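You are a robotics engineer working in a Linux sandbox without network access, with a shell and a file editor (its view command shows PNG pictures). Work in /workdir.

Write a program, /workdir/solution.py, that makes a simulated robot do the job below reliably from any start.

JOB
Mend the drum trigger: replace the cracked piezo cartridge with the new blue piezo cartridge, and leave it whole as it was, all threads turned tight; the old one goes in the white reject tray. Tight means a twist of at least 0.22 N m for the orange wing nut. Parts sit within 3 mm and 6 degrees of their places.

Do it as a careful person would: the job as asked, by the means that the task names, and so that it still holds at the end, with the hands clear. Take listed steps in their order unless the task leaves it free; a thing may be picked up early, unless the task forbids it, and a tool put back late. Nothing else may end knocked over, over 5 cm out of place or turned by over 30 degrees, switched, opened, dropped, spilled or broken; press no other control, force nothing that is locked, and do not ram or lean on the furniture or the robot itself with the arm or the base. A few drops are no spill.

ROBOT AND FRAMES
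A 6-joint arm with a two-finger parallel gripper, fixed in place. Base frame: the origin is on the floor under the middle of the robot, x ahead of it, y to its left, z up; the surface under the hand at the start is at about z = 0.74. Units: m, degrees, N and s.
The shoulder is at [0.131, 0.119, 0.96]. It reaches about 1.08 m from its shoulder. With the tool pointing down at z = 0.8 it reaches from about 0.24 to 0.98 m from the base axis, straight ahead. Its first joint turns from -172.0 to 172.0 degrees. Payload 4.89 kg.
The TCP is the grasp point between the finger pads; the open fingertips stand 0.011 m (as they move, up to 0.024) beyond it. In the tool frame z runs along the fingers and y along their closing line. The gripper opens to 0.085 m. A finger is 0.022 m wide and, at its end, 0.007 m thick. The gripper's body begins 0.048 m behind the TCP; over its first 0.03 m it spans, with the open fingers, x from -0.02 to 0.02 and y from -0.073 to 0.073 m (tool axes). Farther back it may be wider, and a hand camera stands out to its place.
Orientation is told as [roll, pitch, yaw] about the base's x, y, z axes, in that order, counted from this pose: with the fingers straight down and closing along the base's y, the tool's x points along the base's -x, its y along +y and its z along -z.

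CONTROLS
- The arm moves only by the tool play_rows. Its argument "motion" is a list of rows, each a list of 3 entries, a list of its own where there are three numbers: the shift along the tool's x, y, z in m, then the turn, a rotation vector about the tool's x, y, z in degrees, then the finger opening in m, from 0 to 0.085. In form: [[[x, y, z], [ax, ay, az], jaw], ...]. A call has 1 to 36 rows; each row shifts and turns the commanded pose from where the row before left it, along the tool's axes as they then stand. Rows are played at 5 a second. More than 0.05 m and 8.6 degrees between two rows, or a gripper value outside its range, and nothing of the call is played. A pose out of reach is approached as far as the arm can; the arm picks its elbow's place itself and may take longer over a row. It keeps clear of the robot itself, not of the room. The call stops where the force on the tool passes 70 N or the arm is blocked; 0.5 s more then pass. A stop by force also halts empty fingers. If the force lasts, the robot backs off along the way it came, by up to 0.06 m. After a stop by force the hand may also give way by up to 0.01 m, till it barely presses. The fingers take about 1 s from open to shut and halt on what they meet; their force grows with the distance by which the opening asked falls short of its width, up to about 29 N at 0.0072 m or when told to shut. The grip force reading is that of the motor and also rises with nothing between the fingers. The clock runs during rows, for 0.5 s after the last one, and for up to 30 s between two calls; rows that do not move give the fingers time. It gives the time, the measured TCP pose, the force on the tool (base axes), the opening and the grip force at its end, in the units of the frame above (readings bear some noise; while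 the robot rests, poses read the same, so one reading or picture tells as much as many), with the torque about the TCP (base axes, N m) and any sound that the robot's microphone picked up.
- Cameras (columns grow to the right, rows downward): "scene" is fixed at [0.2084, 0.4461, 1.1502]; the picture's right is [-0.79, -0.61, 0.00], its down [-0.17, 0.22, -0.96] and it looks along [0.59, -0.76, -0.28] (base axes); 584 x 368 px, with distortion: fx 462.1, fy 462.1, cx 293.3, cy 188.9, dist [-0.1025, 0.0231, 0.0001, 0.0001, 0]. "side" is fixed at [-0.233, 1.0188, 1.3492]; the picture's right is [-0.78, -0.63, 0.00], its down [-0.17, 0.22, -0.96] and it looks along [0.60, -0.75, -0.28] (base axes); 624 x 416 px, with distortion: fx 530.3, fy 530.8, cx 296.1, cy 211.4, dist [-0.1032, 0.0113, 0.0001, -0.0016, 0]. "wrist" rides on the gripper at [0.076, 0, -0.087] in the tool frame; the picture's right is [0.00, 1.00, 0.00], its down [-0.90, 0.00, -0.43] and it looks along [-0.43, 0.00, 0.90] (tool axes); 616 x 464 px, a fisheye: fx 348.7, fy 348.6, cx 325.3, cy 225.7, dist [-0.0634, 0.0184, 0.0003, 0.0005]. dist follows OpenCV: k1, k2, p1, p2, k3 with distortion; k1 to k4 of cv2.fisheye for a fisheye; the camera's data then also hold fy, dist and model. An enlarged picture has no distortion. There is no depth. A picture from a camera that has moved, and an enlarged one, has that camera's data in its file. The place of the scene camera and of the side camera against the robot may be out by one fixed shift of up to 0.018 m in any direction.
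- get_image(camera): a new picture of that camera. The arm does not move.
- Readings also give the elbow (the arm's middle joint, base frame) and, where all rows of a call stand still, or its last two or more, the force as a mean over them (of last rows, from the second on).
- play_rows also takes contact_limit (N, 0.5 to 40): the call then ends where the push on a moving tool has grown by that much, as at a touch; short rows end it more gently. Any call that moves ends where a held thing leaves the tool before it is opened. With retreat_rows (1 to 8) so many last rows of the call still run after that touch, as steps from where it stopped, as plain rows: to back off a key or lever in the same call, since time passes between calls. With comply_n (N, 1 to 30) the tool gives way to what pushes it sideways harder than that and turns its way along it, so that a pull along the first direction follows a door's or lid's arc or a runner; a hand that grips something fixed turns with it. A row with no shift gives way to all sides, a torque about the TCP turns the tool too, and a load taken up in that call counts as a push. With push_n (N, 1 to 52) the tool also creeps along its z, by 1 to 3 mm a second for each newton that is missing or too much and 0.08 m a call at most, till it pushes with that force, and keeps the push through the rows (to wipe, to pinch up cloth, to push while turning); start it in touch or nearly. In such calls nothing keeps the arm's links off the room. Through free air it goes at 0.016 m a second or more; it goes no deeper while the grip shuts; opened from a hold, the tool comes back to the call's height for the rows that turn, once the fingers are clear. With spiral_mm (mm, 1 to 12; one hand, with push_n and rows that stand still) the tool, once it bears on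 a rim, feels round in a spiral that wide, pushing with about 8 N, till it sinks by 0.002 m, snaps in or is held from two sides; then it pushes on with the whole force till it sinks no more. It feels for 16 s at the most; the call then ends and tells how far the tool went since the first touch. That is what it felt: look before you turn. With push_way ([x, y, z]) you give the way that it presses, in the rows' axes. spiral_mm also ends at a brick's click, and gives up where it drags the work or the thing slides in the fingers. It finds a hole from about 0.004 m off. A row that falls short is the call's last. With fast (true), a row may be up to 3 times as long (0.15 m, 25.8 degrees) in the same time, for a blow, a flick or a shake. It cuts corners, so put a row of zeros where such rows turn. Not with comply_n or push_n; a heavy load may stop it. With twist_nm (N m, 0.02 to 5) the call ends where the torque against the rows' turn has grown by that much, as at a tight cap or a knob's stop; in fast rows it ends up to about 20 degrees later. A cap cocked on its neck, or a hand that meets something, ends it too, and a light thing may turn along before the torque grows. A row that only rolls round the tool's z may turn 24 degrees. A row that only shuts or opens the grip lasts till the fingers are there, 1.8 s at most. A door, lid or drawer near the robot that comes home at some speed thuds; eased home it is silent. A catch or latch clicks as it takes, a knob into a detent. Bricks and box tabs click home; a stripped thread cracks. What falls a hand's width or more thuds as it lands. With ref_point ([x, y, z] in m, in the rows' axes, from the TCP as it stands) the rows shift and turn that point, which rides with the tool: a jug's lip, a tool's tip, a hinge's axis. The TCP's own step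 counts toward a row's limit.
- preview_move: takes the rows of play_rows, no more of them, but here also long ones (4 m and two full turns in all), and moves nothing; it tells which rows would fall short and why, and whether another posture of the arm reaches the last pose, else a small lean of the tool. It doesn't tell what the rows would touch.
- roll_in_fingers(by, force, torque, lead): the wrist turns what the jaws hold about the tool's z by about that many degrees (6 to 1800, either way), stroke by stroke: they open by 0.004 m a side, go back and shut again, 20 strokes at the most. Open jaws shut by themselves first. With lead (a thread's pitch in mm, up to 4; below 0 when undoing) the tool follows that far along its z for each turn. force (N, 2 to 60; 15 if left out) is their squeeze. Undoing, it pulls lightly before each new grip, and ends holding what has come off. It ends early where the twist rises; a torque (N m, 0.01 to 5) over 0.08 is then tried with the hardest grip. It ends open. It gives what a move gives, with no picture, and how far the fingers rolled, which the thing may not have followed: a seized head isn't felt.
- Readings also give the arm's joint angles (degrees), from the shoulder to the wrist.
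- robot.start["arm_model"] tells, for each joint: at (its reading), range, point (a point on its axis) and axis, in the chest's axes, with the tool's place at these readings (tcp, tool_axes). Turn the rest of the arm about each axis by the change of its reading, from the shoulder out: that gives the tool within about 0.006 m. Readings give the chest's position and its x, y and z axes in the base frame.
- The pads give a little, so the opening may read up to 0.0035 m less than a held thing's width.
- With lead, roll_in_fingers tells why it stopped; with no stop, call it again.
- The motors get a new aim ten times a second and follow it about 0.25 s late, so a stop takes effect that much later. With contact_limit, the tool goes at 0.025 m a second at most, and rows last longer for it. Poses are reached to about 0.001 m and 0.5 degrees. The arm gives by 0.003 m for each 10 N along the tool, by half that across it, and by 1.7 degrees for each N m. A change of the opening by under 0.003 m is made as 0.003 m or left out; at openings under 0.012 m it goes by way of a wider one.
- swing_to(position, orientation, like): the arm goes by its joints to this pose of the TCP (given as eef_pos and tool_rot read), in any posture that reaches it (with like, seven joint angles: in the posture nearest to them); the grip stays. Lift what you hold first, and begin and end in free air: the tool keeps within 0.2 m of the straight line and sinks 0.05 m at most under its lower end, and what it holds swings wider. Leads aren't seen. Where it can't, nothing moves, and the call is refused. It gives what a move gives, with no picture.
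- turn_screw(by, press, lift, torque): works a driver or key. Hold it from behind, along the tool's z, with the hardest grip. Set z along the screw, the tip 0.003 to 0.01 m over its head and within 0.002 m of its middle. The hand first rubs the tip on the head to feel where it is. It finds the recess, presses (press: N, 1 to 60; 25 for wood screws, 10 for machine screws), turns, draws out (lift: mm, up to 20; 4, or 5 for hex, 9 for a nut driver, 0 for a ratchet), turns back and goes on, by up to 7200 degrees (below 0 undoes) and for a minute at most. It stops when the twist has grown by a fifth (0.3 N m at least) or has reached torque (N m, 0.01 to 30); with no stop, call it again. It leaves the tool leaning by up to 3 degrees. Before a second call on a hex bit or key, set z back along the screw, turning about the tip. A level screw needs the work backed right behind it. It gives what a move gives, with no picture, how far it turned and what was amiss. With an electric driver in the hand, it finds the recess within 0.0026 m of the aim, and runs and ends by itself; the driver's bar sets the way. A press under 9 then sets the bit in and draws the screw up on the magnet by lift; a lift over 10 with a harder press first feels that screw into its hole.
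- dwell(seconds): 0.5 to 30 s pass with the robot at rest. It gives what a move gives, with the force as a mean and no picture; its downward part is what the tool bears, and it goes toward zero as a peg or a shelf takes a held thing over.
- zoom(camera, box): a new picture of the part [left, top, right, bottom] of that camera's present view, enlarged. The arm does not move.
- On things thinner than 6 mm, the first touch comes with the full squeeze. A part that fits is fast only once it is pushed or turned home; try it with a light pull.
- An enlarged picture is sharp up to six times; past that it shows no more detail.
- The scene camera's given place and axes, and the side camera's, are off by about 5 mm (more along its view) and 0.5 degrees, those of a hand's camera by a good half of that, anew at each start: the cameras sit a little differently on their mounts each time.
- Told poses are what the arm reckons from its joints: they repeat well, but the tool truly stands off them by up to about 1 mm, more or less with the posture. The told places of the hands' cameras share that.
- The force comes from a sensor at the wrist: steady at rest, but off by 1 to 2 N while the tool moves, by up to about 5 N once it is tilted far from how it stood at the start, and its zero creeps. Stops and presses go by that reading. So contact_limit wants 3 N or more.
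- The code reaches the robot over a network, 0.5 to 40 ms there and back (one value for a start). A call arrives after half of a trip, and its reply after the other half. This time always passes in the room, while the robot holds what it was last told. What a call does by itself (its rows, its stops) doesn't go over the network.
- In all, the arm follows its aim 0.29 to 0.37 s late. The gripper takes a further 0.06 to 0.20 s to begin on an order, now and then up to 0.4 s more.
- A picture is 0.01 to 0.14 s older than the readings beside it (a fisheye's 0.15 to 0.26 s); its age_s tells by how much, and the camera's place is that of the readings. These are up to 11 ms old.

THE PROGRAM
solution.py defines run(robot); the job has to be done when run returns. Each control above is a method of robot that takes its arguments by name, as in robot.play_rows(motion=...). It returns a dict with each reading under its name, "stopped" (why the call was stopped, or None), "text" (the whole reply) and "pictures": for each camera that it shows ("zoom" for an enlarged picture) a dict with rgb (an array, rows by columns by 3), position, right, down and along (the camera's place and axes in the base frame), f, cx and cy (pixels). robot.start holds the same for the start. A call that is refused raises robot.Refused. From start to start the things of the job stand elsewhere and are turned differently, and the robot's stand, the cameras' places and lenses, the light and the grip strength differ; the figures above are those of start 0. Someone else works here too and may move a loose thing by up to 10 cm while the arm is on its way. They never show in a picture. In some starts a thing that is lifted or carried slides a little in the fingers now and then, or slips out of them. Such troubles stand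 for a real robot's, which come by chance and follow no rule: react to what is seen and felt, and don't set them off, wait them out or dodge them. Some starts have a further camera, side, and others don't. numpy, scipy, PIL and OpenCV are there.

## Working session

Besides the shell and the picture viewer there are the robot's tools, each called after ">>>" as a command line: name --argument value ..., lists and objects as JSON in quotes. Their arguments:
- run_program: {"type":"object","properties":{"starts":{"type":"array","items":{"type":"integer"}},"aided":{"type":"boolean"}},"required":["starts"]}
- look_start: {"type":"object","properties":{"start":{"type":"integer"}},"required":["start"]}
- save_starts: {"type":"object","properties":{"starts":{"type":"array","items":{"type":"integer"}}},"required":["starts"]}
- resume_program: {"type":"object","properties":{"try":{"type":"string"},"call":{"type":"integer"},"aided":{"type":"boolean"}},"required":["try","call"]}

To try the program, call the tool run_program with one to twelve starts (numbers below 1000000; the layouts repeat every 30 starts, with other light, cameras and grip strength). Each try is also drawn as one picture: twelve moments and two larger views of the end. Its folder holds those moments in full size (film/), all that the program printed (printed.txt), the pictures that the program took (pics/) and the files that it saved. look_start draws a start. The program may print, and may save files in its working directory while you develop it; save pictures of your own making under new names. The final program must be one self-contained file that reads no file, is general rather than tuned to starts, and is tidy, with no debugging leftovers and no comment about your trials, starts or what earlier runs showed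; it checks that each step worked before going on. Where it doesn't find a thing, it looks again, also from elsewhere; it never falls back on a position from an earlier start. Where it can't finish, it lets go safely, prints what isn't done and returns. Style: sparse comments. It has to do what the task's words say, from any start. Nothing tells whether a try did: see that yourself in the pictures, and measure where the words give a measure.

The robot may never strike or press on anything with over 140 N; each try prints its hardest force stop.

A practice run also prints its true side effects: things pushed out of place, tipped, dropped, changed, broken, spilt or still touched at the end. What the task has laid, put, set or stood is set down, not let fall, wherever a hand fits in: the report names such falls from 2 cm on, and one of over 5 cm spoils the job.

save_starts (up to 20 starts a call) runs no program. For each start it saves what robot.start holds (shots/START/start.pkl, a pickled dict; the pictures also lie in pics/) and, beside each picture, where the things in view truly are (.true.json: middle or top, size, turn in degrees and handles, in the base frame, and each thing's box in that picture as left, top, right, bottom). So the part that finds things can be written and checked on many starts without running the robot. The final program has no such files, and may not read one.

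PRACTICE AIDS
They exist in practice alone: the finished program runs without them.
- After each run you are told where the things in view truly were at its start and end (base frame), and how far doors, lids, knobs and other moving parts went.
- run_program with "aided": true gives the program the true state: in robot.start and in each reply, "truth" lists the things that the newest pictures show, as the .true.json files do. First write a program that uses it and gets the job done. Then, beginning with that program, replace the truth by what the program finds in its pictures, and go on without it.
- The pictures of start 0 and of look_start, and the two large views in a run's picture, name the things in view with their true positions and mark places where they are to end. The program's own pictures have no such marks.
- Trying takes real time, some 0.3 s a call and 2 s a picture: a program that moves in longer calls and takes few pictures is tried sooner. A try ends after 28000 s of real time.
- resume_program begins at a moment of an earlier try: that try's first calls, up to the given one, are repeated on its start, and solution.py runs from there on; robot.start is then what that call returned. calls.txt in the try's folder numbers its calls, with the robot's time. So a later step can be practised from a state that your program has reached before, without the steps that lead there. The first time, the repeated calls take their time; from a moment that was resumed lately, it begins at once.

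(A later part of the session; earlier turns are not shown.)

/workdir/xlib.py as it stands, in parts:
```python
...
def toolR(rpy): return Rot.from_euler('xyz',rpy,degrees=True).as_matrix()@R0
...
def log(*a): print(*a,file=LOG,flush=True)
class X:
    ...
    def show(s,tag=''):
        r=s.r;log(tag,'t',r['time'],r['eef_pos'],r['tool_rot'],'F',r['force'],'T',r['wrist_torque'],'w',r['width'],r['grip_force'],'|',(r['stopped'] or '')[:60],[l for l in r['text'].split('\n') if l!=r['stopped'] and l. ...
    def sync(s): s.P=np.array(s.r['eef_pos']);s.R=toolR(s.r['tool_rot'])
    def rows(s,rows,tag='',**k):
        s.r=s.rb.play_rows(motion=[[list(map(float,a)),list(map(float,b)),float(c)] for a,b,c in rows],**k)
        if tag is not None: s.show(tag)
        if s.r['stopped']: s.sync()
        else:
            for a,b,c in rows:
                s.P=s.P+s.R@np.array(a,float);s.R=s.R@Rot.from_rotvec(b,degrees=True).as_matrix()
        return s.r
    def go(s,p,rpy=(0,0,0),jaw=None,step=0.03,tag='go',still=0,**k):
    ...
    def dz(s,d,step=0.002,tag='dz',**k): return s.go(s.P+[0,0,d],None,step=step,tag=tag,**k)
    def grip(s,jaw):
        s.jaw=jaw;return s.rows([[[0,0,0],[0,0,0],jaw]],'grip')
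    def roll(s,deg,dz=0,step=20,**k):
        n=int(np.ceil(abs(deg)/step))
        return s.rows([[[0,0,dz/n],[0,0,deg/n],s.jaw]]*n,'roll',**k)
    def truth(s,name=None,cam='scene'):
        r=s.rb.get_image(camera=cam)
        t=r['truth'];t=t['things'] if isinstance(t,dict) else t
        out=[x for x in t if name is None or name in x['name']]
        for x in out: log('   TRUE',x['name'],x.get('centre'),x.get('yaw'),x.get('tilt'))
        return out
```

```bash
cd /workdir && cat $(ls -d runs/* | tail -1)/log.txt | grep -v '0.162' | cut -c1-170
```

```text
go t 2.9 [0.7657, -0.0189, 0.8797] [-0.1, 0.1, 0.1] F [0.2, 0.0, 0.3] T [0.01, 0.02, 0.01] w 0.0503 0.1 |  []
go t 5.5 [0.7649, -0.0193, 0.8421] [0.0, 0.0, 0.1] F [0.3, 0.6, 0.4] T [-0.08, 0.04, 0.02] w 0.0503 0.0 |  []
roll t 7.2 [0.7649, -0.0192, 0.8421] [-0.2, -0.1, -90.1] F [0.0, 0.1, 0.7] T [-0.02, -0.01, 0.02] w 0.0503 0.1 |  []
roll t 9.0 [0.7648, -0.0191, 0.842] [-0.1, 0.0, 0.0] F [-0.1, -0.3, 0.6] T [0.05, -0.02, -0.01] w 0.0503 0.1 |  []
grip t 10.4 [0.7649, -0.0178, 0.8425] [0.2, -0.1, 0.1] F [1.1, 3.7, 0.7] T [-0.02, 0.06, -0.01] w 0.036 28.6 |  ['mean force: [0.36, 2.38, 0.74]']
roll t 11.3 [0.7649, -0.0178, 0.8425] [0.2, -0.1, 1.6] F [1.1, 4.5, 0.1] T [-0.25, 0.04, -0.1] w 0.036 28.2 |  []
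roll t 12.2 [0.7649, -0.0178, 0.8425] [0.2, -0.1, 3.7] F [0.6, 4.2, 0.6] T [0.01, -0.08, -0.08] w 0.036 28.1 |  []
roll t 13.0 [0.7649, -0.0177, 0.8425] [0.2, -0.1, 5.7] F [1.0, 3.8, -0.2] T [-0.04, 0.05, -0.1] w 0.036 29.3 |  []
roll t 13.9 [0.7649, -0.0177, 0.8425] [0.1, -0.1, 7.7] F [0.2, 4.2, 0.5] T [-0.09, -0.05, -0.07] w 0.036 28.8 |  []
roll t 14.8 [0.7649, -0.0177, 0.8425] [0.1, -0.2, 9.8] F [0.5, 2.6, 0.2] T [0.02, -0.03, -0.07] w 0.036 28.4 |  []
roll t 17.0 [0.7637, -0.0175, 0.8428] [0.0, -0.2, 162.8] F [-4.3, 0.3, 1.4] T [0.19, 0.1, -0.05] w 0.036 29.2 |  ['out of reach, approached as far as the arm can: row 8 (
dz t 18.7 [0.7637, -0.0175, 0.8428] [0.0, -0.2, 162.9] F [-3.4, 0.3, -3.2] T [0.14, 0.02, -0.03] w 0.036 28.9 |  ['mean force: [-3.26, -0.1, -3.01]']
   TRUE orange wing nut [0.765, -0.018, 0.825] 73.0 0
dz t 20.4 [0.7637, -0.0175, 0.8428] [0.0, -0.1, 162.9] F [-4.2, 0.1, 0.9] T [0.19, 0.07, -0.04] w 0.036 29.2 |  ['mean force: [-4.26, 0.09, 1.07]']
grip t 22.1 [0.7637, -0.0175, 0.8428] [0.0, -0.1, 162.9] F [0.3, -0.1, 0.4] T [0.02, 0.04, -0.01] w 0.0479 0.1 |  ['mean force: [0.2, -0.13, 0.18]']
roll t 24.4 [0.7655, -0.0185, 0.843] [-0.2, 0.2, -17.0] F [0.0, 0.0, 0.4] T [-0.01, -0.02, 0.0] w 0.0479 0.1 |  []
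grip t 26.3 [0.7656, -0.0182, 0.8431] [-0.1, 0.2, -17.0] F [0.5, 1.6, 0.7] T [0.06, -0.07, -0.01] w 0.036 28.1 |  ['mean force: [0.5, 1.08, 0.5]']
roll t 28.6 [0.7631, -0.0175, 0.8435] [-0.2, -0.2, 163.2] F [-6.2, 2.7, 1.2] T [0.21, 0.19, -0.05] w 0.036 28.6 |  []
dz t 30.3 [0.7633, -0.0175, 0.8436] [-0.1, -0.3, 163.4] F [-5.1, 2.6, -2.8] T [0.22, 0.09, -0.05] w 0.036 28.4 |  ['mean force: [-4.9, 2.61, -2.82]']
   TRUE orange wing nut [0.765, -0.018, 0.826] -107.0 0
dz t 32.0 [0.7633, -0.0175, 0.8435] [-0.1, -0.2, 163.4] F [-6.1, 2.9, 1.7] T [0.22, 0.15, -0.04] w 0.036 29.1 |  ['mean force: [-6.19, 2.75, 1.1]']
grip t 33.5 [0.7632, -0.0176, 0.8435] [-0.2, -0.2, 163.5] F [0.4, 0.1, 0.2] T [0.01, 0.05, 0.0] w 0.0479 0.1 |  ['mean force: [0.34, 0.07, -0.09]']
roll t 35.7 [0.7652, -0.0179, 0.8436] [-0.2, 0.3, -17.2] F [0.3, -0.4, 0.0] T [0.08, 0.04, -0.01] w 0.0479 0.0 |  []
grip t 37.2 [0.7651, -0.0179, 0.8434] [-0.3, 0.2, -17.1] F [-0.5, 1.0, 0.6] T [0.0, -0.06, -0.01] w 0.036 28.4 |  ['mean force: [0.08, 0.23, 0.32]']
roll t 39.5 [0.7641, -0.0175, 0.8438] [-0.1, -0.2, 163.1] F [-4.7, 0.7, 1.2] T [0.02, 0.01, -0.03] w 0.036 29.2 |  []
dz t 41.2 [0.7642, -0.0176, 0.8438] [-0.4, -0.3, 163.2] F [-3.9, -0.2, -2.4] T [0.19, 0.02, -0.01] w 0.036 28.8 |  ['mean force: [-3.67, -0.16, -3.01]']
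   TRUE orange wing nut [0.765, -0.018, 0.826] 74.0 0
dz t 42.9 [0.7642, -0.0177, 0.8438] [-0.5, -0.3, 163.2] F [-4.5, 0.3, 0.2] T [0.36, -0.01, 0.02] w 0.036 28.7 |  ['mean force: [-4.28, 0.01, 0.2]']
grip t 44.4 [0.7642, -0.0177, 0.8438] [-0.5, -0.3, 163.4] F [0.1, 0.2, -0.1] T [0.01, 0.01, 0.01] w 0.0479 0.2 |  ['mean force: [0.06, -0.2, 0.1]']
roll t 46.6 [0.7652, -0.0178, 0.8446] [-0.4, 0.1, -17.1] F [0.4, 0.0, 0.1] T [0.02, 0.05, -0.01] w 0.0479 0.1 |  []
grip t 48.6 [0.7652, -0.0179, 0.8448] [-0.4, 0.1, -17.1] F [0.0, -0.3, 0.0] T [0.04, -0.02, 0.0] w 0.036 28.2 |  ['mean force: [0.2, -0.29, 0.12]']
roll t 51.1 [0.7641, -0.0176, 0.8452] [0.0, -0.2, 163.1] F [-3.9, -0.1, 0.0] T [0.14, 0.13, -0.03] w 0.036 28.1 |  []
dz t 52.7 [0.7642, -0.0176, 0.8452] [0.0, -0.1, 163.2] F [-3.5, 0.1, -3.3] T [0.14, 0.05, -0.02] w 0.036 28.7 |  ['mean force: [-3.61, 0.03, -3.38]']
   TRUE orange wing nut [0.765, -0.018, 0.827] -106.0 0
dz t 54.4 [0.7642, -0.0176, 0.8452] [0.0, -0.1, 163.2] F [-5.1, 0.2, 1.1] T [0.16, 0.01, -0.03] w 0.036 27.8 |  ['mean force: [-4.63, 0.17, 0.78]']
grip t 56.1 [0.7642, -0.0176, 0.8452] [0.0, -0.1, 163.3] F [-0.1, 0.3, 0.0] T [-0.04, -0.02, 0.0] w 0.0479 0.1 |  ['mean force: [0.03, 0.2, -0.09]']
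roll t 58.4 [0.7652, -0.018, 0.8452] [-0.3, -0.1, -17.3] F [0.2, 0.1, 0.1] T [0.0, -0.01, 0.03] w 0.0479 0.0 |  []
grip t 59.7 [0.7653, -0.0178, 0.8453] [-0.3, -0.1, -17.1] F [0.3, 0.3, 0.4] T [-0.02, 0.0, 0.02] w 0.036 28.5 |  ['mean force: [0.42, 0.52, 0.35]']
roll t 62.0 [0.7643, -0.0175, 0.8457] [0.0, -0.3, 163.3] F [-5.0, 0.5, 0.5] T [0.18, -0.05, -0.07] w 0.036 28.7 |  []
dz t 63.6 [0.7643, -0.0176, 0.8456] [-0.1, -0.3, 163.3] F [-4.0, -0.1, -3.1] T [0.3, -0.02, -0.01] w 0.036 28.9 |  ['mean force: [-3.73, 0.13, -3.3]']
   TRUE orange wing nut [0.765, -0.018, 0.827] 75.0 0
dz t 65.4 [0.7643, -0.0176, 0.8456] [-0.1, -0.2, 163.3] F [-4.5, 0.8, 0.8] T [0.24, 0.04, 0.01] w 0.036 28.8 |  ['mean force: [-4.73, 0.43, 0.71]']
grip t 67.0 [0.7643, -0.0176, 0.8456] [-0.1, -0.2, 163.4] F [0.1, 0.1, -0.3] T [0.01, 0.0, -0.03] w 0.0479 0.0 |  ['mean force: [0.06, 0.15, -0.23]']
roll t 69.3 [0.7656, -0.0181, 0.8457] [-0.2, 0.2, -17.3] F [0.1, 0.2, -0.4] T [-0.03, 0.0, -0.02] w 0.0479 0.1 |  []
grip t 71.3 [0.7656, -0.018, 0.8458] [-0.1, 0.2, -16.9] F [0.4, 0.5, 0.1] T [-0.01, 0.0, -0.03] w 0.036 28.7 |  ['mean force: [0.36, 0.29, -0.07]']
roll t 73.5 [0.7642, -0.0176, 0.8463] [-0.1, -0.3, 163.1] F [-2.8, 1.7, 0.6] T [0.14, -0.02, -0.01] w 0.036 29.3 |  []
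dz t 75.2 [0.7643, -0.0176, 0.8463] [-0.1, -0.2, 163.5] F [-3.6, -0.6, -2.3] T [0.33, 0.05, -0.03] w 0.036 29.1 |  ['mean force: [-3.34, 0.1, -2.93]']
   TRUE orange wing nut [0.765, -0.018, 0.828] -105.0 0
dz t 76.9 [0.7643, -0.0176, 0.8463] [-0.1, -0.2, 163.5] F [-3.5, 1.2, 0.0] T [0.2, 0.07, 0.05] w 0.036 29.1 |  ['mean force: [-3.86, 0.16, 0.25]']
grip t 78.4 [0.7642, -0.0177, 0.8463] [-0.2, -0.2, 163.6] F [0.5, 0.3, 0.4] T [-0.02, 0.05, 0.02] w 0.0479 0.1 |  ['mean force: [0.33, -0.02, 0.16]']
roll t 80.7 [0.7653, -0.0182, 0.847] [-0.3, 0.1, -17.2] F [0.5, 0.7, 0.3] T [-0.09, 0.07, 0.0] w 0.0479 0.0 |  []
grip t 82.8 [0.7653, -0.0181, 0.8471] [-0.2, 0.1, -17.1] F [0.5, 0.0, 0.5] T [0.0, 0.07, -0.03] w 0.036 27.7 |  ['mean force: [0.28, 0.22, 0.38]']
roll t 85.1 [0.7646, -0.0178, 0.8475] [-0.1, -0.3, 163.1] F [-3.0, 1.5, 0.5] T [0.31, -0.04, -0.03] w 0.036 28.0 |  []
dz t 86.7 [0.7646, -0.0178, 0.8476] [-0.1, -0.2, 163.3] F [-1.9, 2.9, -4.0] T [0.2, 0.02, -0.01] w 0.036 28.0 |  ['mean force: [-1.86, 2.15, -3.94]']
   TRUE orange wing nut [0.765, -0.018, 0.828] 75.0 0
dz t 88.5 [0.7646, -0.0178, 0.8476] [-0.1, -0.1, 163.3] F [-3.3, 2.4, 0.3] T [0.19, -0.01, 0.01] w 0.036 28.5 |  ['mean force: [-2.91, 2.52, -0.01]']
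grip t 89.5 [0.7652, -0.0183, 0.8477] [0.2, 0.3, 162.8] F [0.3, 0.3, -0.3] T [-0.04, 0.04, 0.0] w 0.0479 0.1 |  ['mean force: [-0.36, 0.56, -0.08]']
roll t 91.9 [0.7648, -0.0178, 0.8478] [-0.2, 0.1, -17.3] F [0.0, 0.0, -0.1] T [0.04, -0.02, -0.02] w 0.0479 0.1 |  []
grip t 93.8 [0.7648, -0.0177, 0.8479] [-0.2, 0.3, -17.1] F [-1.8, 1.8, 0.4] T [0.05, 0.02, -0.02] w 0.036 28.1 |  ['mean force: [-1.16, 1.23, 0.4]']
roll t 96.1 [0.7652, -0.0179, 0.8483] [-0.1, 0.1, 163.0] F [0.0, -0.1, 0.0] T [0.13, -0.11, -0.03] w 0.036 28.6 |  []
dz t 97.8 [0.7652, -0.0178, 0.8483] [0.1, 0.0, 163.0] F [0.0, -0.2, -5.5] T [0.07, -0.05, 0.01] w 0.036 27.9 |  ['mean force: [0.31, -0.34, -5.31]']
   TRUE orange wing nut [0.765, -0.018, 0.829] -105.0 0
dz t 99.5 [0.7652, -0.0177, 0.8483] [0.1, 0.0, 163.0] F [0.5, 0.5, -0.2] T [0.04, 0.06, 0.0] w 0.036 28.3 |  ['mean force: [-0.69, -0.12, -0.2]']
grip t 100.7 [0.7652, -0.0177, 0.8483] [0.1, 0.0, 163.0] F [0.3, 0.1, -0.3] T [-0.01, 0.01, 0.0] w 0.0479 0.0 |  ['mean force: [0.06, 0.01, -0.28]']
roll t 103.0 [0.7652, -0.0177, 0.8482] [-0.2, 0.0, -17.1] F [-0.1, 0.1, -0.1] T [0.02, -0.05, 0.02] w 0.0479 0.0 |  []
grip t 104.3 [0.7651, -0.0177, 0.8483] [-0.2, 0.0, -17.1] F [-0.4, -0.6, 0.6] T [0.04, -0.05, 0.0] w 0.036 29.2 |  ['mean force: [-0.15, -0.16, -0.03]']
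roll t 106.6 [0.7647, -0.0176, 0.8488] [0.0, -0.1, 163.2] F [-2.7, 1.7, 0.2] T [0.11, -0.12, -0.04] w 0.036 28.9 |  []
dz t 108.3 [0.7647, -0.0178, 0.8488] [0.2, -0.1, 163.1] F [-0.2, 0.3, -5.3] T [0.11, -0.01, 0.01] w 0.036 28.6 |  ['mean force: [-0.15, 0.02, -5.35]']
   TRUE orange wing nut [0.765, -0.018, 0.829] 75.0 0
dz t 110.0 [0.7647, -0.0178, 0.8487] [0.2, -0.1, 163.1] F [-0.1, -0.1, -0.4] T [0.13, 0.02, 0.0] w 0.036 29.0 |  ['mean force: [-0.84, 0.1, -0.06]']
grip t 111.2 [0.7647, -0.0178, 0.8487] [0.2, -0.1, 163.1] F [-0.2, -0.1, -0.1] T [0.02, -0.02, -0.02] w 0.0479 0.0 |  ['mean force: [-0.06, 0.12, -0.12]']
roll t 113.5 [0.7648, -0.0179, 0.8487] [-0.2, 0.2, -17.2] F [-0.1, 0.5, 0.0] T [-0.06, -0.01, 0.0] w 0.0479 0.0 |  []
grip t 115.5 [0.7648, -0.0178, 0.8488] [-0.2, 0.2, -17.2] F [0.1, 0.3, 0.2] T [-0.04, 0.01, -0.02] w 0.036 28.2 |  ['mean force: [0.04, 0.12, 0.08]']
roll t 118.6 [0.7649, -0.0179, 0.8493] [0.0, 0.1, 162.9] F [0.0, -0.1, -0.2] T [0.04, 0.0, -0.02] w 0.036 28.5 |  []
dz t 120.3 [0.7649, -0.0179, 0.8493] [0.0, 0.1, 162.9] F [-0.6, -0.3, -6.0] T [0.05, -0.06, -0.02] w 0.036 28.2 |  ['mean force: [0.21, -0.19, -5.78]']
   TRUE orange wing nut [0.765, -0.018, 0.83] -105.0 0
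dz t 122.0 [0.7649, -0.0179, 0.8493] [0.0, 0.1, 162.9] F [-0.4, -0.1, -3.8] T [0.04, 0.02, -0.01] w 0.036 27.5 |  ['mean force: [-0.63, -0.01, -3.91]']
grip t 124.1 [0.7653, -0.0178, 0.8499] [0.0, 0.1, 162.9] F [-0.2, 0.3, 0.0] T [-0.03, -0.03, -0.01] w 0.0479 0.1 |  ['mean force: [0.03, 0.21, -0.9]']
roll t 126.4 [0.7652, -0.0178, 0.85] [-0.3, 0.1, -17.1] F [0.2, 0.1, 0.0] T [0.01, 0.03, 0.01] w 0.0479 0.0 |  []
grip t 127.7 [0.7652, -0.0178, 0.8501] [-0.3, 0.1, -17.1] F [0.3, -0.2, 0.3] T [0.05, 0.04, -0.01] w 0.036 29.1 |  ['mean force: [0.24, 0.01, 0.28]']
roll t 130.0 [0.7648, -0.0176, 0.8507] [0.0, 0.0, 162.9] F [-1.0, -1.0, 0.1] T [0.22, -0.1, -0.02] w 0.036 28.7 |  []
dz t 131.6 [0.7649, -0.0176, 0.8508] [0.1, -0.1, 162.9] F [-0.3, -0.3, -5.6] T [0.13, -0.06, 0.03] w 0.036 28.9 |  ['mean force: [0.13, -0.67, -5.34]']
   TRUE orange wing nut [0.765, -0.018, 0.83] 75.0 0
dz t 133.3 [0.7649, -0.0176, 0.8508] [0.1, 0.0, 162.8] F [-0.5, 0.6, 0.1] T [0.17, -0.1, 0.02] w 0.036 28.8 |  ['mean force: [-0.83, -0.23, -0.09]']
grip t 134.4 [0.7649, -0.0175, 0.8508] [0.1, 0.0, 162.9] F [-0.1, 0.2, -0.1] T [0.0, -0.05, 0.0] w 0.0479 0.1 |  ['mean force: [-0.01, 0.01, -0.18]']
roll t 136.7 [0.7652, -0.018, 0.8507] [-0.1, 0.0, -16.9] F [-0.2, 0.2, -0.2] T [-0.01, -0.03, -0.02] w 0.0479 0.1 |  []
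grip t 138.0 [0.7653, -0.0177, 0.8508] [-0.1, 0.0, -16.9] F [0.1, 0.2, -0.3] T [0.04, -0.02, -0.03] w 0.036 28.4 |  ['mean force: [0.11, 0.4, -0.12]']
roll t 140.3 [0.765, -0.0177, 0.851] [0.0, -0.1, 162.9] F [-0.1, -0.5, 0.1] T [0.03, 0.02, -0.04] w 0.036 28.8 |  []
dz t 141.9 [0.765, -0.0177, 0.851] [0.0, -0.1, 162.9] F [-0.1, -0.4, -6.0] T [0.01, -0.01, 0.01] w 0.036 28.9 |  ['mean force: [0.4, -0.32, -5.6]']
   TRUE orange wing nut [0.765, -0.018, 0.831] -106.0 0
dz t 143.7 [0.765, -0.0177, 0.851] [0.0, -0.1, 162.9] F [-0.1, 0.3, -0.3] T [-0.03, 0.06, 0.0] w 0.036 28.6 |  ['mean force: [-0.63, 0.05, -0.31]']
grip t 144.7 [0.765, -0.0177, 0.851] [0.0, -0.1, 162.9] F [-0.2, 0.2, -0.5] T [-0.02, -0.03, 0.0] w 0.0479 0.0 |  ['mean force: [0.07, 0.02, -0.41]']
roll t 147.0 [0.7649, -0.0177, 0.8512] [-0.2, -0.1, -16.9] F [0.4, -0.1, -0.5] T [0.03, 0.06, 0.0] w 0.0479 0.0 |  []
grip t 148.3 [0.7649, -0.0176, 0.8513] [-0.2, -0.1, -16.9] F [0.5, 0.3, -0.2] T [0.01, 0.07, 0.0] w 0.036 28.8 |  ['mean force: [0.3, 0.31, -0.41]']
roll t 150.6 [0.7648, -0.0178, 0.8526] [0.2, 0.1, 162.9] F [0.1, -0.1, -0.8] T [0.02, 0.01, -0.02] w 0.036 28.5 |  []
dz t 152.2 [0.7649, -0.0177, 0.8544] [0.2, 0.1, 162.7] F [0.0, 0.6, -0.5] T [-0.08, -0.01, -0.03] w 0.036 28.6 |  ['mean force: [-0.11, 0.28, -0.56]']
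   TRUE orange wing nut [0.765, -0.018, 0.834] 74.0 0
free?
```

```bash
cd /workdir
tail -3 runs/004_start0/calls.txt
python - <<'E'
s=open('xlib.py').read()
a=s.index("        r=s.r;log(tag");b=s.index("    def sync")
s=s[:a]+'''        r=s.r;ex=[l[:150] for l in r['text'].split('\\n') if l!=r['stopped'] and l.split(':')[0] not in ('mean force','time','eef_pos','tool_rot','force','wrist_torque','width','grip_force','joint angles','elbow','chest position','chest axes',"joints allow a turn about the tool's z of")]
        F=r.get('mean force',r.get('mean_force',r['force']))
        log(tag,'%.1f %.1f %.1f'%tuple(np.array(r['eef_pos'])*1000),'y',r['tool_rot'][2],'F %.1f %.1f %.1f'%tuple(F),'Tz',r['wrist_torque'][2],'w %.1f'%(r['width']*1000),r['grip_force'],(r['stopped'] or '')[:50],*ex)
'''+s[b:]
s=s.replace("    def grip(s,jaw):\n        s.jaw=jaw;return s.rows([[[0,0,0],[0,0,0],jaw]],'grip')","    def grip(s,jaw,tag='grip'):\n        s.jaw=jaw;return s.rows([[[0,0,0],[0,0,0],jaw]],tag)")
s=s.replace("def roll(s,deg,dz=0,step=20,**k):","def roll(s,deg,dz=0,step=24,tag='roll',**k):").replace("*n,'roll',**k)","*n,tag,**k)")
open('xlib.py','w').write(s)
E
cat > exp.py <<'E'
def run(robot):
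    x=X(robot);x.jaw=0
    log(list(robot.start.keys()))
    x.dz(0.02);log(list(x.r.keys()))
    robot.zoom(camera='wrist',box=[255,240,395,380])
    robot.zoom(camera='scene',box=[170,205,290,305])
    x.go([0.7652,-0.018,0.875],[0,0,150],still=3)
    robot.zoom(camera='wrist',box=[255,240,395,380])
    x.go([0.7652,-0.018,0.845],[0,0,150],step=0.002,contact_limit=3);x.truth('nut')
    x.dz(-0.0015,still=3)
    x.roll(-5,still=3) if 0 else None
    for i in range(18):
        x.roll(180,dz=0.0005,twist_nm=0.15)
        st=x.r['stopped']
        if i<3 or st: x.truth('nut')
        if st: break
        if i<3:
            x.dz(0.003,still=3);x.dz(-0.003,still=3)
        x.grip(0.048,None);x.roll(-180,tag=None);x.grip(0,None)
    x.grip(0.048,None);x.go(x.P,[0,0,x.r['tool_rot'][2]],tag=None);x.grip(0)
    for i in range(30):
        x.roll(3);r=robot.dwell(seconds=0.5);log(r['wrist_torque'][2],robot.dwell(seconds=0.5)['wrist_torque'][2])
        if i%5==4: x.truth('');
E
cat xlib.py exp.py > solution.py
```

```text
108 152.2 s play_rows
109 152.3 s get_image
110 152.3 s zoom
```

>>> resume_program --try "004_start0" --call 108 --aided true

```text
start 0: the program ran to its end; ended at 354 s after 166 calls; force stops 0; side effects: dt nut0 is still touched; picture: runs/005_start0/film.png
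truly, at the start (base frame, m): blue piezo cartridge middle [0.605, -0.114, 0.757], turned 25.0 degrees; yellow cushion cap middle [0.765, -0.09, 0.784], turned -90.0 degrees; strike plate middle [0.765, -0.09, 0.798], turned -90.0 degrees; black rubber pad middle [0.765, -0.09, 0.809], turned -90.0 degrees; orange wing nut middle [0.765, -0.018, 0.825], turned -90.0 degrees; orange wing nut middle [0.766, -0.162, 0.825], turned -90.0 degrees; cracked piezo cartridge middle [0.765, -0.09, 0.771], turned -90.0 degrees; scrap top [0.795, -0.315, 0.753], turned -90.0 degrees; trigger base middle [0.765, -0.09, 0.791], turned -90.0 degrees; repair board middle [0.735, -0.09, 0.744], turned -90.0 degrees; white reject tray middle [0.795, -0.315, 0.76], turned -90.0 degrees
truly, at the end (base frame, m): blue piezo cartridge middle [0.605, -0.114, 0.757], turned 25.0 degrees; yellow cushion cap middle [0.765, -0.09, 0.784], turned -89.0 degrees; strike plate middle [0.765, -0.09, 0.798], turned -89.0 degrees; black rubber pad middle [0.765, -0.09, 0.809], turned -89.0 degrees; orange wing nut middle [0.763, -0.018, 0.825], turned 36.0 degrees; orange wing nut middle [0.766, -0.162, 0.825], turned -89.0 degrees; cracked piezo cartridge middle [0.765, -0.09, 0.771], turned -89.0 degrees; scrap top [0.795, -0.315, 0.753], turned -90.0 degrees; trigger base middle [0.765, -0.09, 0.791], turned -89.0 degrees; repair board middle [0.735, -0.09, 0.744], turned -90.0 degrees; white reject tray middle [0.795, -0.315, 0.76], turned -90.0 degrees; blue cloth middle [0.821, -0.121, 0.523], its own corners [[0.752, 0.061, 0.516], [0.914, 0.003, 0.516], [0.849, -0.289, 0.516], [0.711, -0.237, 0.518]], 49% lying open; trigger leaflet middle [1.099, -0.116, 0.873], turned -83.0 degrees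; nine-volt battery middle [0.748, 0.18, 0.548], turned -93.0 degrees; teal jack coupler middle [0.748, 0.24, 0.542], turned -84.0 degrees; purple buffer amplifier middle [0.748, 0.3, 0.543], turned -92.0 degrees
```

```bash
cd /workdir && cat $(ls -d runs/* | tail -1)/log.txt | grep -v -e '0.162' -e 'TRUE [bycswlr]' -e leaflet | cut -c1-250
```

```text
['stopped', 'text', 'time', 'eef_pos', 'tool_rot', 'force', 'mean force', 'wrist_torque', 'width', 'grip_force', 'joint angles', 'elbow', "joints allow a turn about the tool's z of", 'chest position', 'chest axes', 'truth', 'pictures', 'arm_model']
dz 764.7 -17.7 874.3 y 162.7 F 0.1 0.2 -0.4 Tz -0.02 w 36.0 29.0 
['stopped', 'text', 'time', 'eef_pos', 'tool_rot', 'force', 'wrist_torque', 'width', 'grip_force', 'joint angles', 'elbow', "joints allow a turn about the tool's z of", 'chest position', 'chest axes', 'truth', 'pictures']
go 765.5 -18.2 874.3 y 150.4 F -0.2 0.4 -0.5 Tz -0.02 w 36.0 28.2 
go 765.4 -18.0 851.6 y 150.4 F 0.4 0.4 0.6 Tz 0.0 w 36.0 28.7 stopped in row 14: the force on the tool changed b
   TRUE orange wing nut [0.765, -0.018, 0.831] 62.0 0
dz 765.4 -18.0 851.6 y 150.4 F -0.3 0.5 2.8 Tz -0.01 w 36.0 29.0 
roll 765.0 -17.7 851.1 y -29.7 F -2.4 2.3 5.4 Tz 0.04 w 36.0 29.1 
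   TRUE orange wing nut [0.765, -0.018, 0.83] -118.0 0
dz 765.1 -17.8 851.1 y -29.9 F -1.1 2.3 -0.8 Tz -0.03 w 36.0 29.0 
dz 765.1 -17.8 851.1 y -29.9 F -2.2 2.5 3.2 Tz -0.02 w 36.0 29.0 
roll 764.6 -17.6 848.9 y -30.0 F -2.5 1.6 0.4 Tz 0.04 w 36.0 28.9 
   TRUE orange wing nut [0.766, -0.018, 0.83] 61.0 0
dz 764.7 -17.6 848.9 y -30.0 F -1.6 2.0 -6.8 Tz -0.02 w 36.0 29.0 
dz 764.7 -17.6 848.9 y -29.9 F -3.5 2.5 -0.2 Tz -0.02 w 36.0 28.8 
roll 765.0 -17.9 847.8 y -29.8 F -2.5 2.0 1.1 Tz 0.03 w 36.0 28.7 
   TRUE orange wing nut [0.766, -0.018, 0.829] -119.0 0
dz 765.1 -17.9 847.9 y -29.7 F -1.5 2.2 -6.2 Tz 0.01 w 36.0 28.5 
dz 765.1 -17.9 847.8 y -29.8 F -3.5 2.9 0.3 Tz 0.0 w 36.0 29.4 
roll 765.3 -17.7 847.3 y -29.6 F -0.6 0.3 0.3 Tz 0.05 w 36.0 28.8 
roll 765.0 -17.7 846.9 y -29.6 F -2.4 2.3 2.5 Tz 0.04 w 36.0 27.9 
roll 765.2 -17.9 845.6 y -29.7 F -0.1 0.4 -0.2 Tz 0.03 w 36.0 28.6 
roll 764.9 -18.1 845.0 y -29.9 F 0.1 1.3 2.3 Tz 0.02 w 36.0 28.3 
roll 764.7 -17.8 843.7 y -29.6 F 0.0 0.7 -0.4 Tz 0.04 w 36.0 28.7 
roll 765.3 -17.8 843.2 y -29.8 F -0.5 0.5 2.4 Tz 0.06 w 36.0 28.8 
roll 765.0 -17.9 842.3 y -29.8 F 0.1 0.7 0.0 Tz 0.02 w 36.0 28.8 
roll 765.1 -18.0 842.0 y -30.0 F -0.3 0.5 2.3 Tz 0.03 w 36.0 28.7 
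roll 765.3 -17.7 840.8 y -29.4 F -0.2 0.0 -0.1 Tz 0.08 w 36.0 28.9 
roll 765.4 -17.7 840.8 y 137.7 F -1.8 -1.0 0.7 Tz -0.04 w 36.0 28.9 stopped in row 3: the torque grew by the amount as
   TRUE orange wing nut [0.766, -0.018, 0.825] 48.0 0
grip 765.4 -17.7 841.1 y 142.9 F -0.1 -0.1 0.1 Tz -0.06 w 36.0 28.6 
roll 765.3 -17.8 841.1 y 140.0 F 1.1 2.0 -0.4 Tz 0.12 w 36.0 28.6 
0.04 -0.05
roll 765.3 -17.7 841.0 y 137.2 F 0.3 0.5 -0.7 Tz 0.19 w 36.0 28.8 
0.02 -0.01
roll 765.4 -17.7 841.0 y 134.3 F 1.4 0.6 0.0 Tz 0.17 w 36.0 29.3 
0.07 0.03
roll 765.4 -17.7 841.0 y 131.3 F -0.8 0.0 -0.4 Tz 0.16 w 36.0 29.5 
0.02 0.04
roll 765.3 -17.7 840.9 y 128.3 F -0.4 0.0 0.1 Tz 0.18 w 36.0 28.8 
0.12 0.08
   TRUE orange wing nut [0.766, -0.018, 0.825] 36.0 0
   TRUE trigger base [0.766, -0.09, 0.791] -90.0 0
   TRUE nine-volt battery [0.748, 0.18, 0.548] -93.0 0
   TRUE teal jack coupler [0.748, 0.24, 0.542] -84.0 0
   TRUE purple buffer amplifier [0.748, 0.3, 0.543] -92.0 0
roll 765.4 -17.6 840.9 y 125.1 F -1.3 -0.3 1.3 Tz 0.1 w 36.0 28.7 
0.03 0.06
roll 765.4 -17.6 840.9 y 122.2 F -1.9 -0.7 1.0 Tz 0.18 w 36.0 28.8 
0.08 0.04
roll 765.4 -17.6 840.9 y 119.6 F -1.0 -0.4 0.6 Tz 0.17 w 36.0 29.5 
0.23 0.05
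roll 765.4 -17.6 840.9 y 116.3 F -1.0 -1.2 1.2 Tz 0.21 w 36.0 28.7 
0.12 0.07
roll 765.4 -17.6 840.9 y 113.6 F 0.7 -0.5 -0.6 Tz 0.34 w 36.0 29.1 
0.08 0.11
   TRUE orange wing nut [0.766, -0.018, 0.825] 22.0 0
   TRUE trigger base [0.766, -0.09, 0.791] -90.0 0
   TRUE nine-volt battery [0.748, 0.18, 0.548] -93.0 0
   TRUE teal jack coupler [0.748, 0.24, 0.542] -84.0 0
   TRUE purple buffer amplifier [0.748, 0.3, 0.543] -92.0 0
roll 765.4 -17.5 840.8 y 110.8 F -0.1 0.6 -0.4 Tz 0.37 w 36.0 29.2 
0.16 0.06
roll 765.4 -17.4 840.8 y 107.8 F -0.8 -0.1 0.3 Tz 0.49 w 36.0 28.8 
0.15 0.0
roll 765.4 -17.4 840.8 y 104.7 F 1.0 -0.3 -0.7 Tz 0.28 w 36.0 28.7 
0.12 0.13
roll 765.4 -17.3 840.7 y 101.9 F -0.7 -0.7 -0.1 Tz 0.45 w 36.0 29.2 
0.19 0.08
roll 765.4 -17.3 840.7 y 98.7 F -0.8 -0.1 1.3 Tz 0.41 w 36.0 29.2 
0.19 0.13
   TRUE orange wing nut [0.766, -0.018, 0.825] 12.0 0
   TRUE trigger base [0.766, -0.09, 0.791] -90.0 0
   TRUE nine-volt battery [0.748, 0.18, 0.548] -93.0 0
   TRUE teal jack coupler [0.748, 0.24, 0.542] -84.0 0
   TRUE purple buffer amplifier [0.748, 0.3, 0.543] -92.0 0
roll 765.5 -17.2 840.6 y 95.8 F 0.0 -0.7 -0.3 Tz 0.36 w 36.0 28.7 
0.19 0.16
roll 765.5 -17.1 840.7 y 92.9 F -0.3 0.1 -0.2 Tz 0.4 w 36.4 29.1 
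0.2 0.13
roll 765.5 -16.9 840.5 y 89.7 F -1.0 -0.1 0.5 Tz 0.42 w 36.4 28.7 
0.23 0.17
roll 765.4 -17.0 840.5 y 86.8 F 3.4 0.9 -0.4 Tz 0.36 w 36.0 28.8 
0.2 0.18
roll 765.4 -17.0 840.5 y 83.7 F 2.3 0.7 -0.5 Tz 0.33 w 36.0 28.7 
0.17 0.12
   TRUE orange wing nut [0.766, -0.018, 0.825] 8.0 0
   TRUE trigger base [0.766, -0.09, 0.791] -90.0 0
   TRUE nine-volt battery [0.748, 0.18, 0.548] -93.0 0
   TRUE teal jack coupler [0.748, 0.24, 0.542] -84.0 0
   TRUE purple buffer amplifier [0.748, 0.3, 0.543] -92.0 0
roll 765.4 -17.1 840.5 y 80.5 F 1.0 -0.4 -0.4 Tz 0.21 w 35.5 28.7 
0.08 0.03
roll 765.5 -17.0 840.5 y 77.5 F 1.4 -0.4 0.0 Tz 0.18 w 35.5 29.0 
0.09 0.06
roll 765.4 -17.1 840.5 y 74.1 F 0.7 0.2 0.8 Tz 0.09 w 34.8 28.6 
0.04 -0.04
roll 765.4 -17.0 840.5 y 71.1 F -0.2 0.0 -0.1 Tz 0.05 w 34.3 28.8 
-0.04 -0.06
roll 765.5 -17.0 840.5 y 68.1 F 0.1 -0.1 0.1 Tz 0.0 w 33.7 29.2 
-0.08 -0.11
   TRUE orange wing nut [0.766, -0.018, 0.825] 8.0 0
   TRUE trigger base [0.766, -0.09, 0.791] -90.0 0
   TRUE nine-volt battery [0.748, 0.18, 0.548] -93.0 0
   TRUE teal jack coupler [0.748, 0.24, 0.542] -84.0 0
   TRUE purple buffer amplifier [0.748, 0.3, 0.543] -92.0 0
roll 765.5 -17.0 840.6 y 65.0 F 1.1 0.1 0.0 Tz -0.07 w 32.8 28.7 
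-0.09 -0.19
roll 765.2 -17.3 840.7 y 61.9 F 0.7 -0.8 0.3 Tz -0.16 w 32.0 28.7 
-0.18 -0.2
roll 765.2 -17.3 840.7 y 58.8 F 0.6 0.4 1.0 Tz -0.21 w 30.8 28.6 
-0.23 -0.26
roll 764.3 -15.7 840.8 y 55.8 F -3.5 3.8 1.4 Tz -0.1 w 15.6 28.9 
-0.09 -0.06
roll 764.4 -15.9 840.8 y 53.1 F -3.5 3.3 1.3 Tz 0.09 w 15.6 28.6 
0.02 -0.05
   TRUE orange wing nut [0.763, -0.018, 0.825] 36.0 0
   TRUE trigger base [0.765, -0.09, 0.791] -89.0 0
   TRUE nine-volt battery [0.748, 0.18, 0.548] -93.0 0
   TRUE teal jack coupler [0.748, 0.24, 0.542] -84.0 0
   TRUE purple buffer amplifier [0.748, 0.3, 0.543] -92.0 0
```

```bash
cd /workdir
cat > exp.py <<'E'
def run(robot):
    x=X(robot)
    def nut(y):
        t=[a for a in robot.get_image(camera='scene')['truth'] if 'nut' in a['name'] and abs(a['centre'][1]-y)<0.05 or 'plate' in a['name']]
        log('    true',[(a['name'][:6],a['centre'],a['yaw']) for a in t])
    x.go([0.7652,-0.018,0.88],jaw=0.05)
    x.go([0.7652,-0.018,0.842],step=0.004,contact_limit=5)
    x.grip(0)
    for tw in (0.06,0.1,0.14,0.18,0.22,0.26):
        x.roll(-10,step=1,twist_nm=tw,tag='undo %g'%tw);nut(-0.018)
        if not x.r['stopped']: break
    x.grip(0.05);x.dz(0.04,step=0.02)
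    x.go([0.7655,-0.162,0.88],[0,0,90],jaw=0.03)
    x.go([0.7655,-0.162,0.8425],[0,0,90],step=0.004,contact_limit=5)
    x.grip(0)
    robot.zoom(camera='wrist',box=[255,240,395,380])
    for tw in (0.06,0.1,0.14,0.18,0.22,0.26,0.3,0.35,0.4,0.5,0.6,0.7,0.8,1.0,1.2):
        x.roll(4,step=2,tag=None) if 0 else None
        x.roll(36,step=1,twist_nm=tw,tag='tighten %g'%tw);nut(-0.162)
        r=[robot.dwell(seconds=0.5)['wrist_torque'][2] for i in range(3)];log('   ',r)
    robot.zoom(camera='wrist',box=[255,240,395,380])
E
cat xlib.py exp.py > solution.py
```

```text
(no output)
```

>>> run_program --starts '[0]' --aided true

```text
start 0: the program ran to its end; ended at 148 s after 91 calls; force stops 0; side effects: dt nut1 is still touched; picture: runs/006_start0/film.png
truly, at the start (base frame, m): blue piezo cartridge middle [0.605, -0.114, 0.757], turned 25.0 degrees; yellow cushion cap middle [0.765, -0.09, 0.784], turned -90.0 degrees; strike plate middle [0.765, -0.09, 0.798], turned -90.0 degrees; black rubber pad middle [0.765, -0.09, 0.809], turned -90.0 degrees; orange wing nut middle [0.765, -0.018, 0.825], turned -90.0 degrees; orange wing nut middle [0.766, -0.162, 0.825], turned -90.0 degrees; cracked piezo cartridge middle [0.765, -0.09, 0.771], turned -90.0 degrees; scrap top [0.795, -0.315, 0.753], turned -90.0 degrees; trigger base middle [0.765, -0.09, 0.791], turned -90.0 degrees; repair board middle [0.735, -0.09, 0.744], turned -90.0 degrees; white reject tray middle [0.795, -0.315, 0.76], turned -90.0 degrees
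truly, at the end (base frame, m): blue piezo cartridge middle [0.605, -0.114, 0.757], turned 25.0 degrees; yellow cushion cap middle [0.805, -0.098, 0.784], turned -126.0 degrees; strike plate middle [0.806, -0.098, 0.798], turned -127.0 degrees; black rubber pad middle [0.806, -0.098, 0.809], turned -127.0 degrees; orange wing nut middle [0.85, -0.041, 0.825], turned -116.0 degrees; orange wing nut middle [0.762, -0.155, 0.825], turned 109.0 degrees; cracked piezo cartridge middle [0.806, -0.098, 0.771], turned -126.0 degrees; scrap top [0.795, -0.315, 0.753], turned -90.0 degrees; trigger base middle [0.806, -0.098, 0.791], turned -127.0 degrees; repair board middle [0.735, -0.09, 0.744], turned -90.0 degrees; white reject tray middle [0.795, -0.315, 0.76], turned -90.0 degrees; blue cloth middle [0.821, -0.121, 0.523], its own corners [[0.752, 0.061, 0.516], [0.914, 0.003, 0.516], [0.849, -0.289, 0.516], [0.711, -0.237, 0.518]], 49% lying open; trigger leaflet middle [1.099, -0.116, 0.873], turned -83.0 degrees; nine-volt battery middle [0.748, 0.18, 0.548], turned -93.0 degrees
```

```bash
cd /workdir && cat $(ls -d runs/* | tail -1)/log.txt | cut -c1-200
```

```text
go 765.5 -19.1 879.3 y 0.1 F -0.4 0.0 0.3 Tz 0.0 w 50.3 0.1 
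go 765.2 -19.2 841.7 y 0.1 F 0.7 0.2 0.1 Tz 0.0 w 50.3 0.0 
grip 765.3 -17.7 842.2 y 0.1 F 0.6 3.0 0.6 Tz -0.01 w 36.0 28.8 
undo 0.06 765.3 -17.7 842.2 y 0.8 F 0.1 0.2 0.4 Tz 0.11 w 36.0 29.0 stopped in row 3: the torque grew by the amount as
    true [('strike', [0.765, -0.09, 0.798], -90.0), ('orange', [0.765, -0.018, 0.825], -89.0)]
undo 0.1 765.3 -17.7 842.2 y 1.3 F -0.1 2.1 0.5 Tz 0.11 w 36.0 28.7 stopped in row 3: the torque grew by the amount as
    true [('strike', [0.765, -0.09, 0.798], -90.0), ('orange', [0.765, -0.018, 0.825], -88.0)]
undo 0.14 765.3 -17.5 842.2 y 10.9 F 0.8 -0.6 0.1 Tz -0.03 w 36.0 29.0 
    true [('strike', [0.765, -0.09, 0.798], -90.0), ('orange', [0.765, -0.018, 0.825], -79.0)]
grip 765.3 -17.4 842.2 y 11.3 F 0.2 -0.1 0.2 Tz 0.0 w 50.0 0.1 
dz 765.2 -17.3 882.0 y 11.3 F 0.1 0.1 -0.3 Tz -0.01 w 50.0 0.1 
go 765.2 -162.2 879.2 y 89.9 F 0.4 0.5 0.2 Tz 0.0 w 29.9 0.0 
go 765.3 -161.8 842.7 y 89.8 F -0.4 -0.3 0.4 Tz 0.0 w 29.9 0.0 
grip 765.2 -161.8 842.7 y 89.8 F -0.1 -0.1 0.7 Tz 0.0 w 16.0 29.0 
tighten 0.06 765.3 -161.8 842.7 y 89.7 F -0.3 -0.1 0.8 Tz -0.09 w 16.0 28.6 stopped in row 2: the torque grew by the amount as
    true [('strike', [0.765, -0.09, 0.798], -90.0), ('orange', [0.766, -0.162, 0.825], -90.0)]
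    [-0.04, -0.03, -0.02]
tighten 0.1 765.2 -161.8 842.7 y 89.4 F -0.6 -0.2 1.3 Tz -0.11 w 16.0 28.8 stopped in row 2: the torque grew by the amount as
    true [('strike', [0.765, -0.09, 0.798], -90.0), ('orange', [0.766, -0.162, 0.825], -90.0)]
    [-0.04, -0.04, -0.04]
tighten 0.14 765.2 -161.8 842.7 y 87.3 F 0.8 -0.4 0.6 Tz -0.06 w 16.0 28.5 stopped in row 4: the torque grew by the amount as
    true [('strike', [0.765, -0.09, 0.798], -90.0), ('orange', [0.766, -0.162, 0.825], -92.0)]
    [-0.03, -0.02, -0.02]
tighten 0.18 765.2 -161.5 842.7 y 65.5 F 0.4 -0.1 0.3 Tz -0.12 w 15.6 29.1 stopped in row 24: the torque grew by the amount a
    true [('strike', [0.765, -0.09, 0.798], -90.0), ('orange', [0.766, -0.162, 0.825], -99.0)]
    [-0.03, -0.02, 0.01]
tighten 0.22 765.2 -161.3 842.6 y 57.2 F 1.3 -0.3 0.6 Tz -0.09 w 15.6 28.8 stopped in row 10: the torque grew by the amount a
    true [('strike', [0.765, -0.09, 0.798], -90.0), ('orange', [0.766, -0.162, 0.825], -104.0)]
    [-0.03, -0.02, 0.05]
tighten 0.26 765.3 -161.3 842.6 y 49.4 F -0.2 0.2 1.3 Tz -0.03 w 16.0 29.0 stopped in row 9: the torque grew by the amount as
    true [('strike', [0.765, -0.09, 0.798], -90.0), ('orange', [0.766, -0.162, 0.825], -107.0)]
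    [-0.03, -0.01, 0.01]
tighten 0.3 765.2 -161.3 842.7 y 47.8 F 0.1 -0.3 0.6 Tz -0.07 w 16.0 28.5 stopped in row 3: the torque grew by the amount as
    true [('strike', [0.765, -0.09, 0.798], -90.0), ('orange', [0.766, -0.162, 0.825], -108.0)]
    [-0.02, 0.01, 0.0]
tighten 0.35 765.2 -161.4 842.6 y 33.1 F 0.3 -0.8 0.4 Tz -0.04 w 16.0 28.6 stopped in row 17: the torque grew by the amount a
    true [('strike', [0.765, -0.09, 0.798], -90.0), ('orange', [0.765, -0.162, 0.825], -122.0)]
    [-0.03, 0.1, 0.04]
tighten 0.4 765.2 -161.4 842.6 y 32.5 F -0.1 0.2 0.3 Tz -0.09 w 16.0 28.8 stopped in row 3: the torque grew by the amount as
    true [('strike', [0.765, -0.09, 0.798], -90.0), ('orange', [0.765, -0.162, 0.825], -123.0)]
    [-0.05, 0.08, 0.01]
tighten 0.5 765.1 -161.4 842.6 y 23.7 F 0.1 -0.9 0.4 Tz 0.1 w 16.0 29.1 stopped in row 12: the torque grew by the amount a
    true [('strike', [0.765, -0.09, 0.798], -90.0), ('orange', [0.765, -0.162, 0.825], -131.0)]
    [0.11, 0.08, 0.18]
tighten 0.6 764.5 -161.4 842.4 y -1.9 F -1.0 -0.4 -0.2 Tz 0.26 w 16.3 28.4 stopped in row 28: the torque grew by the amount a
    true [('strike', [0.765, -0.09, 0.798], -90.0), ('orange', [0.765, -0.162, 0.825], -155.0)]
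    [0.3, 0.26, 0.3]
tighten 0.7 763.8 -161.3 842.5 y -14.5 F -0.8 -0.8 0.0 Tz 0.3 w 16.3 28.8 stopped in row 17: the torque grew by the amount a
    true [('strike', [0.764, -0.09, 0.798], -91.0), ('orange', [0.764, -0.162, 0.825], -168.0)]
    [0.35, 0.29, 0.28]
tighten 0.8 762.7 -160.9 842.2 y -30.4 F -0.8 -0.4 0.5 Tz 0.58 w 17.2 28.6 stopped in row 20: the torque grew by the amount a
    true [('strike', [0.764, -0.089, 0.798], -91.0), ('orange', [0.762, -0.161, 0.825], 178.0)]
    [0.55, 0.51, 0.46]
tighten 1 761.8 -158.9 842.4 y -65.7 F -6.9 6.1 1.4 Tz 0.87 w 18.9 28.6 
    true [('strike', [0.772, -0.087, 0.798], -100.0), ('orange', [0.76, -0.158, 0.825], 146.0)]
    [0.74, 0.68, 0.65]
tighten 1.2 763.2 -156.9 842.4 y -101.4 F -0.5 9.7 -0.1 Tz 0.98 w 18.4 28.4 
    true [('strike', [0.806, -0.097, 0.798], -127.0), ('orange', [0.763, -0.155, 0.825], 110.0)]
    [0.75, 0.71, 0.66]
```

```bash
cd /workdir
cat >> xlib.py <<'E'
    def proj(s,pts):
        c=s.rb.start['pictures']['wrist'] if 'wrist' in s.rb.start['pictures'] else dict(f=348.7,cx=325.3,cy=225.7,dist=[-0.0634,0.0184,0.0003,0.0005])
        P=np.array(s.r['eef_pos']);R=toolR(s.r['tool_rot'])
        A=np.array([[0,1,0],[-0.9027,0,-0.4301],[-0.4301,0,0.9027]])
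        q=((np.array(pts)-P)@R-[0.076,0,-0.087])@A.T
        r=np.hypot(q[:,0],q[:,1]);th=np.arctan2(r,q[:,2]);k=c['dist']
        td=th*(1+k[0]*th**2+k[1]*th**4+k[2]*th**6+k[3]*th**8)
        return q[:,:2]/r[:,None]*td[:,None]*c['f']+[c['cx'],c['cy']]
    def zoom(s,p,rad):
        uv=s.proj([np.array(p)+rad*np.array(d) for d in ((1,0,0),(-1,0,0),(0,1,0),(0,-1,0))])
        c=uv.mean(0);h=np.abs(uv-c).max()
        b=[int(max(0,c[0]-h)),int(max(0,c[1]-h)),int(min(616,c[0]+h)),int(min(464,c[1]+h))]
        r=s.rb.zoom(camera='wrist',box=b);log('zoom',b,r['text'][:40]);return r
    def true(s,*names):
        t=[a for a in s.rb.get_image(camera='scene')['truth'] if any(n in a['name'] for n in names)]
        log('    true',[(a['name'][:8],a['centre'],a['yaw'],a['tilt']) for a in t])
E
cat > exp.py <<'E'
Z=[0,0,0]
def run(robot):
    x=X(robot)
    T=np.array([0.7653,-0.09,0])
    def undo(y,park):
        x.go([0.7653,y,0.88],[0,0,90],jaw=0.048)
        x.go([0.7653,y,0.8425],[0,0,90],step=0.004,contact_limit=5)
        for i in range(20):
            x.rows([[Z,[0,0,22.5],0.048]]*8+[[Z,Z,0]]+[[[0,0,-0.0005/8],[0,0,-22.5],0]]*8,None);x.jaw=0
            if i>=11:
                x.dz(0.003,still=3,tag='pull%d'%i)
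                if x.r['mean force'][2]>-2: break
                x.dz(-0.003,tag=None)
            x.grip(0.048,None)
        z=x.P[2]
        x.dz(0.03,step=0.005);x.zoom(x.P-[0,0,0.018],0.025)
        x.go([*park,x.P[2]],[0,0,90]);x.go([*park,0.79],[0,0,90]);x.dz(-0.025,contact_limit=3);x.grip(0.03);x.dz(0.05,step=0.02);x.true('nut')
        x.zoom([*park,0.757],0.025)
        x.go([*park,0.88],[0,0,90])
    def move(z,w,park,zp,name,r):
        x.go([T[0],T[1],0.88],[0,0,90],jaw=w+0.016);robot.get_image(camera='wrist')
        x.zoom(T+[0,-0.072,z-0.02],0.026);x.zoom(T+[0,0,z-0.02],0.03)
        x.go([T[0],T[1],z],[0,0,90],step=0.004,contact_limit=5);x.grip(0);robot.get_image(camera='wrist')
        x.dz(0.002,still=3);x.dz(0.002,still=3);x.dz(0.002,still=3);x.dz(0.004,still=3)
        x.go([T[0],T[1],0.88],[0,0,90],step=0.004,still=3);robot.get_image(camera='wrist');x.true(name,'cracked')
        x.go([*park,0.88],[0,0,90]);x.go([*park,zp+0.012],[0,0,90]);x.dz(-0.025,contact_limit=3);x.grip(w+0.016);x.go([*park,0.88],[0,0,90]);x.true(name)
    undo(-0.018,[0.66,0.0]);undo(-0.162,[0.66,-0.06])
    move(0.8270,0.036,[0.80,0.14],0.774,'pad',0.03)
    move(0.8170,0.044,[0.72,0.14],0.772,'plate',0.03)
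    move(0.800,0.044,[0.63,0.08],0.774,'cap',0.03)
    move(0.7925,0.034,[0.795,-0.315],0.783,'cracked',0.03)
    x.go([T[0],T[1],0.88],[0,0,90]);x.zoom(T+[0,0,0.763],0.03);robot.zoom(camera='scene',box=[170,205,290,305])
    x.go([T[0],T[1],0.87],[0,0,0]);robot.get_image(camera='wrist');x.zoom(T+[0,0.072,0.815],0.03);x.zoom(T+[0,0,0.763],0.03)
E
cat xlib.py exp.py > solution.py
```

```text
(no output)
```

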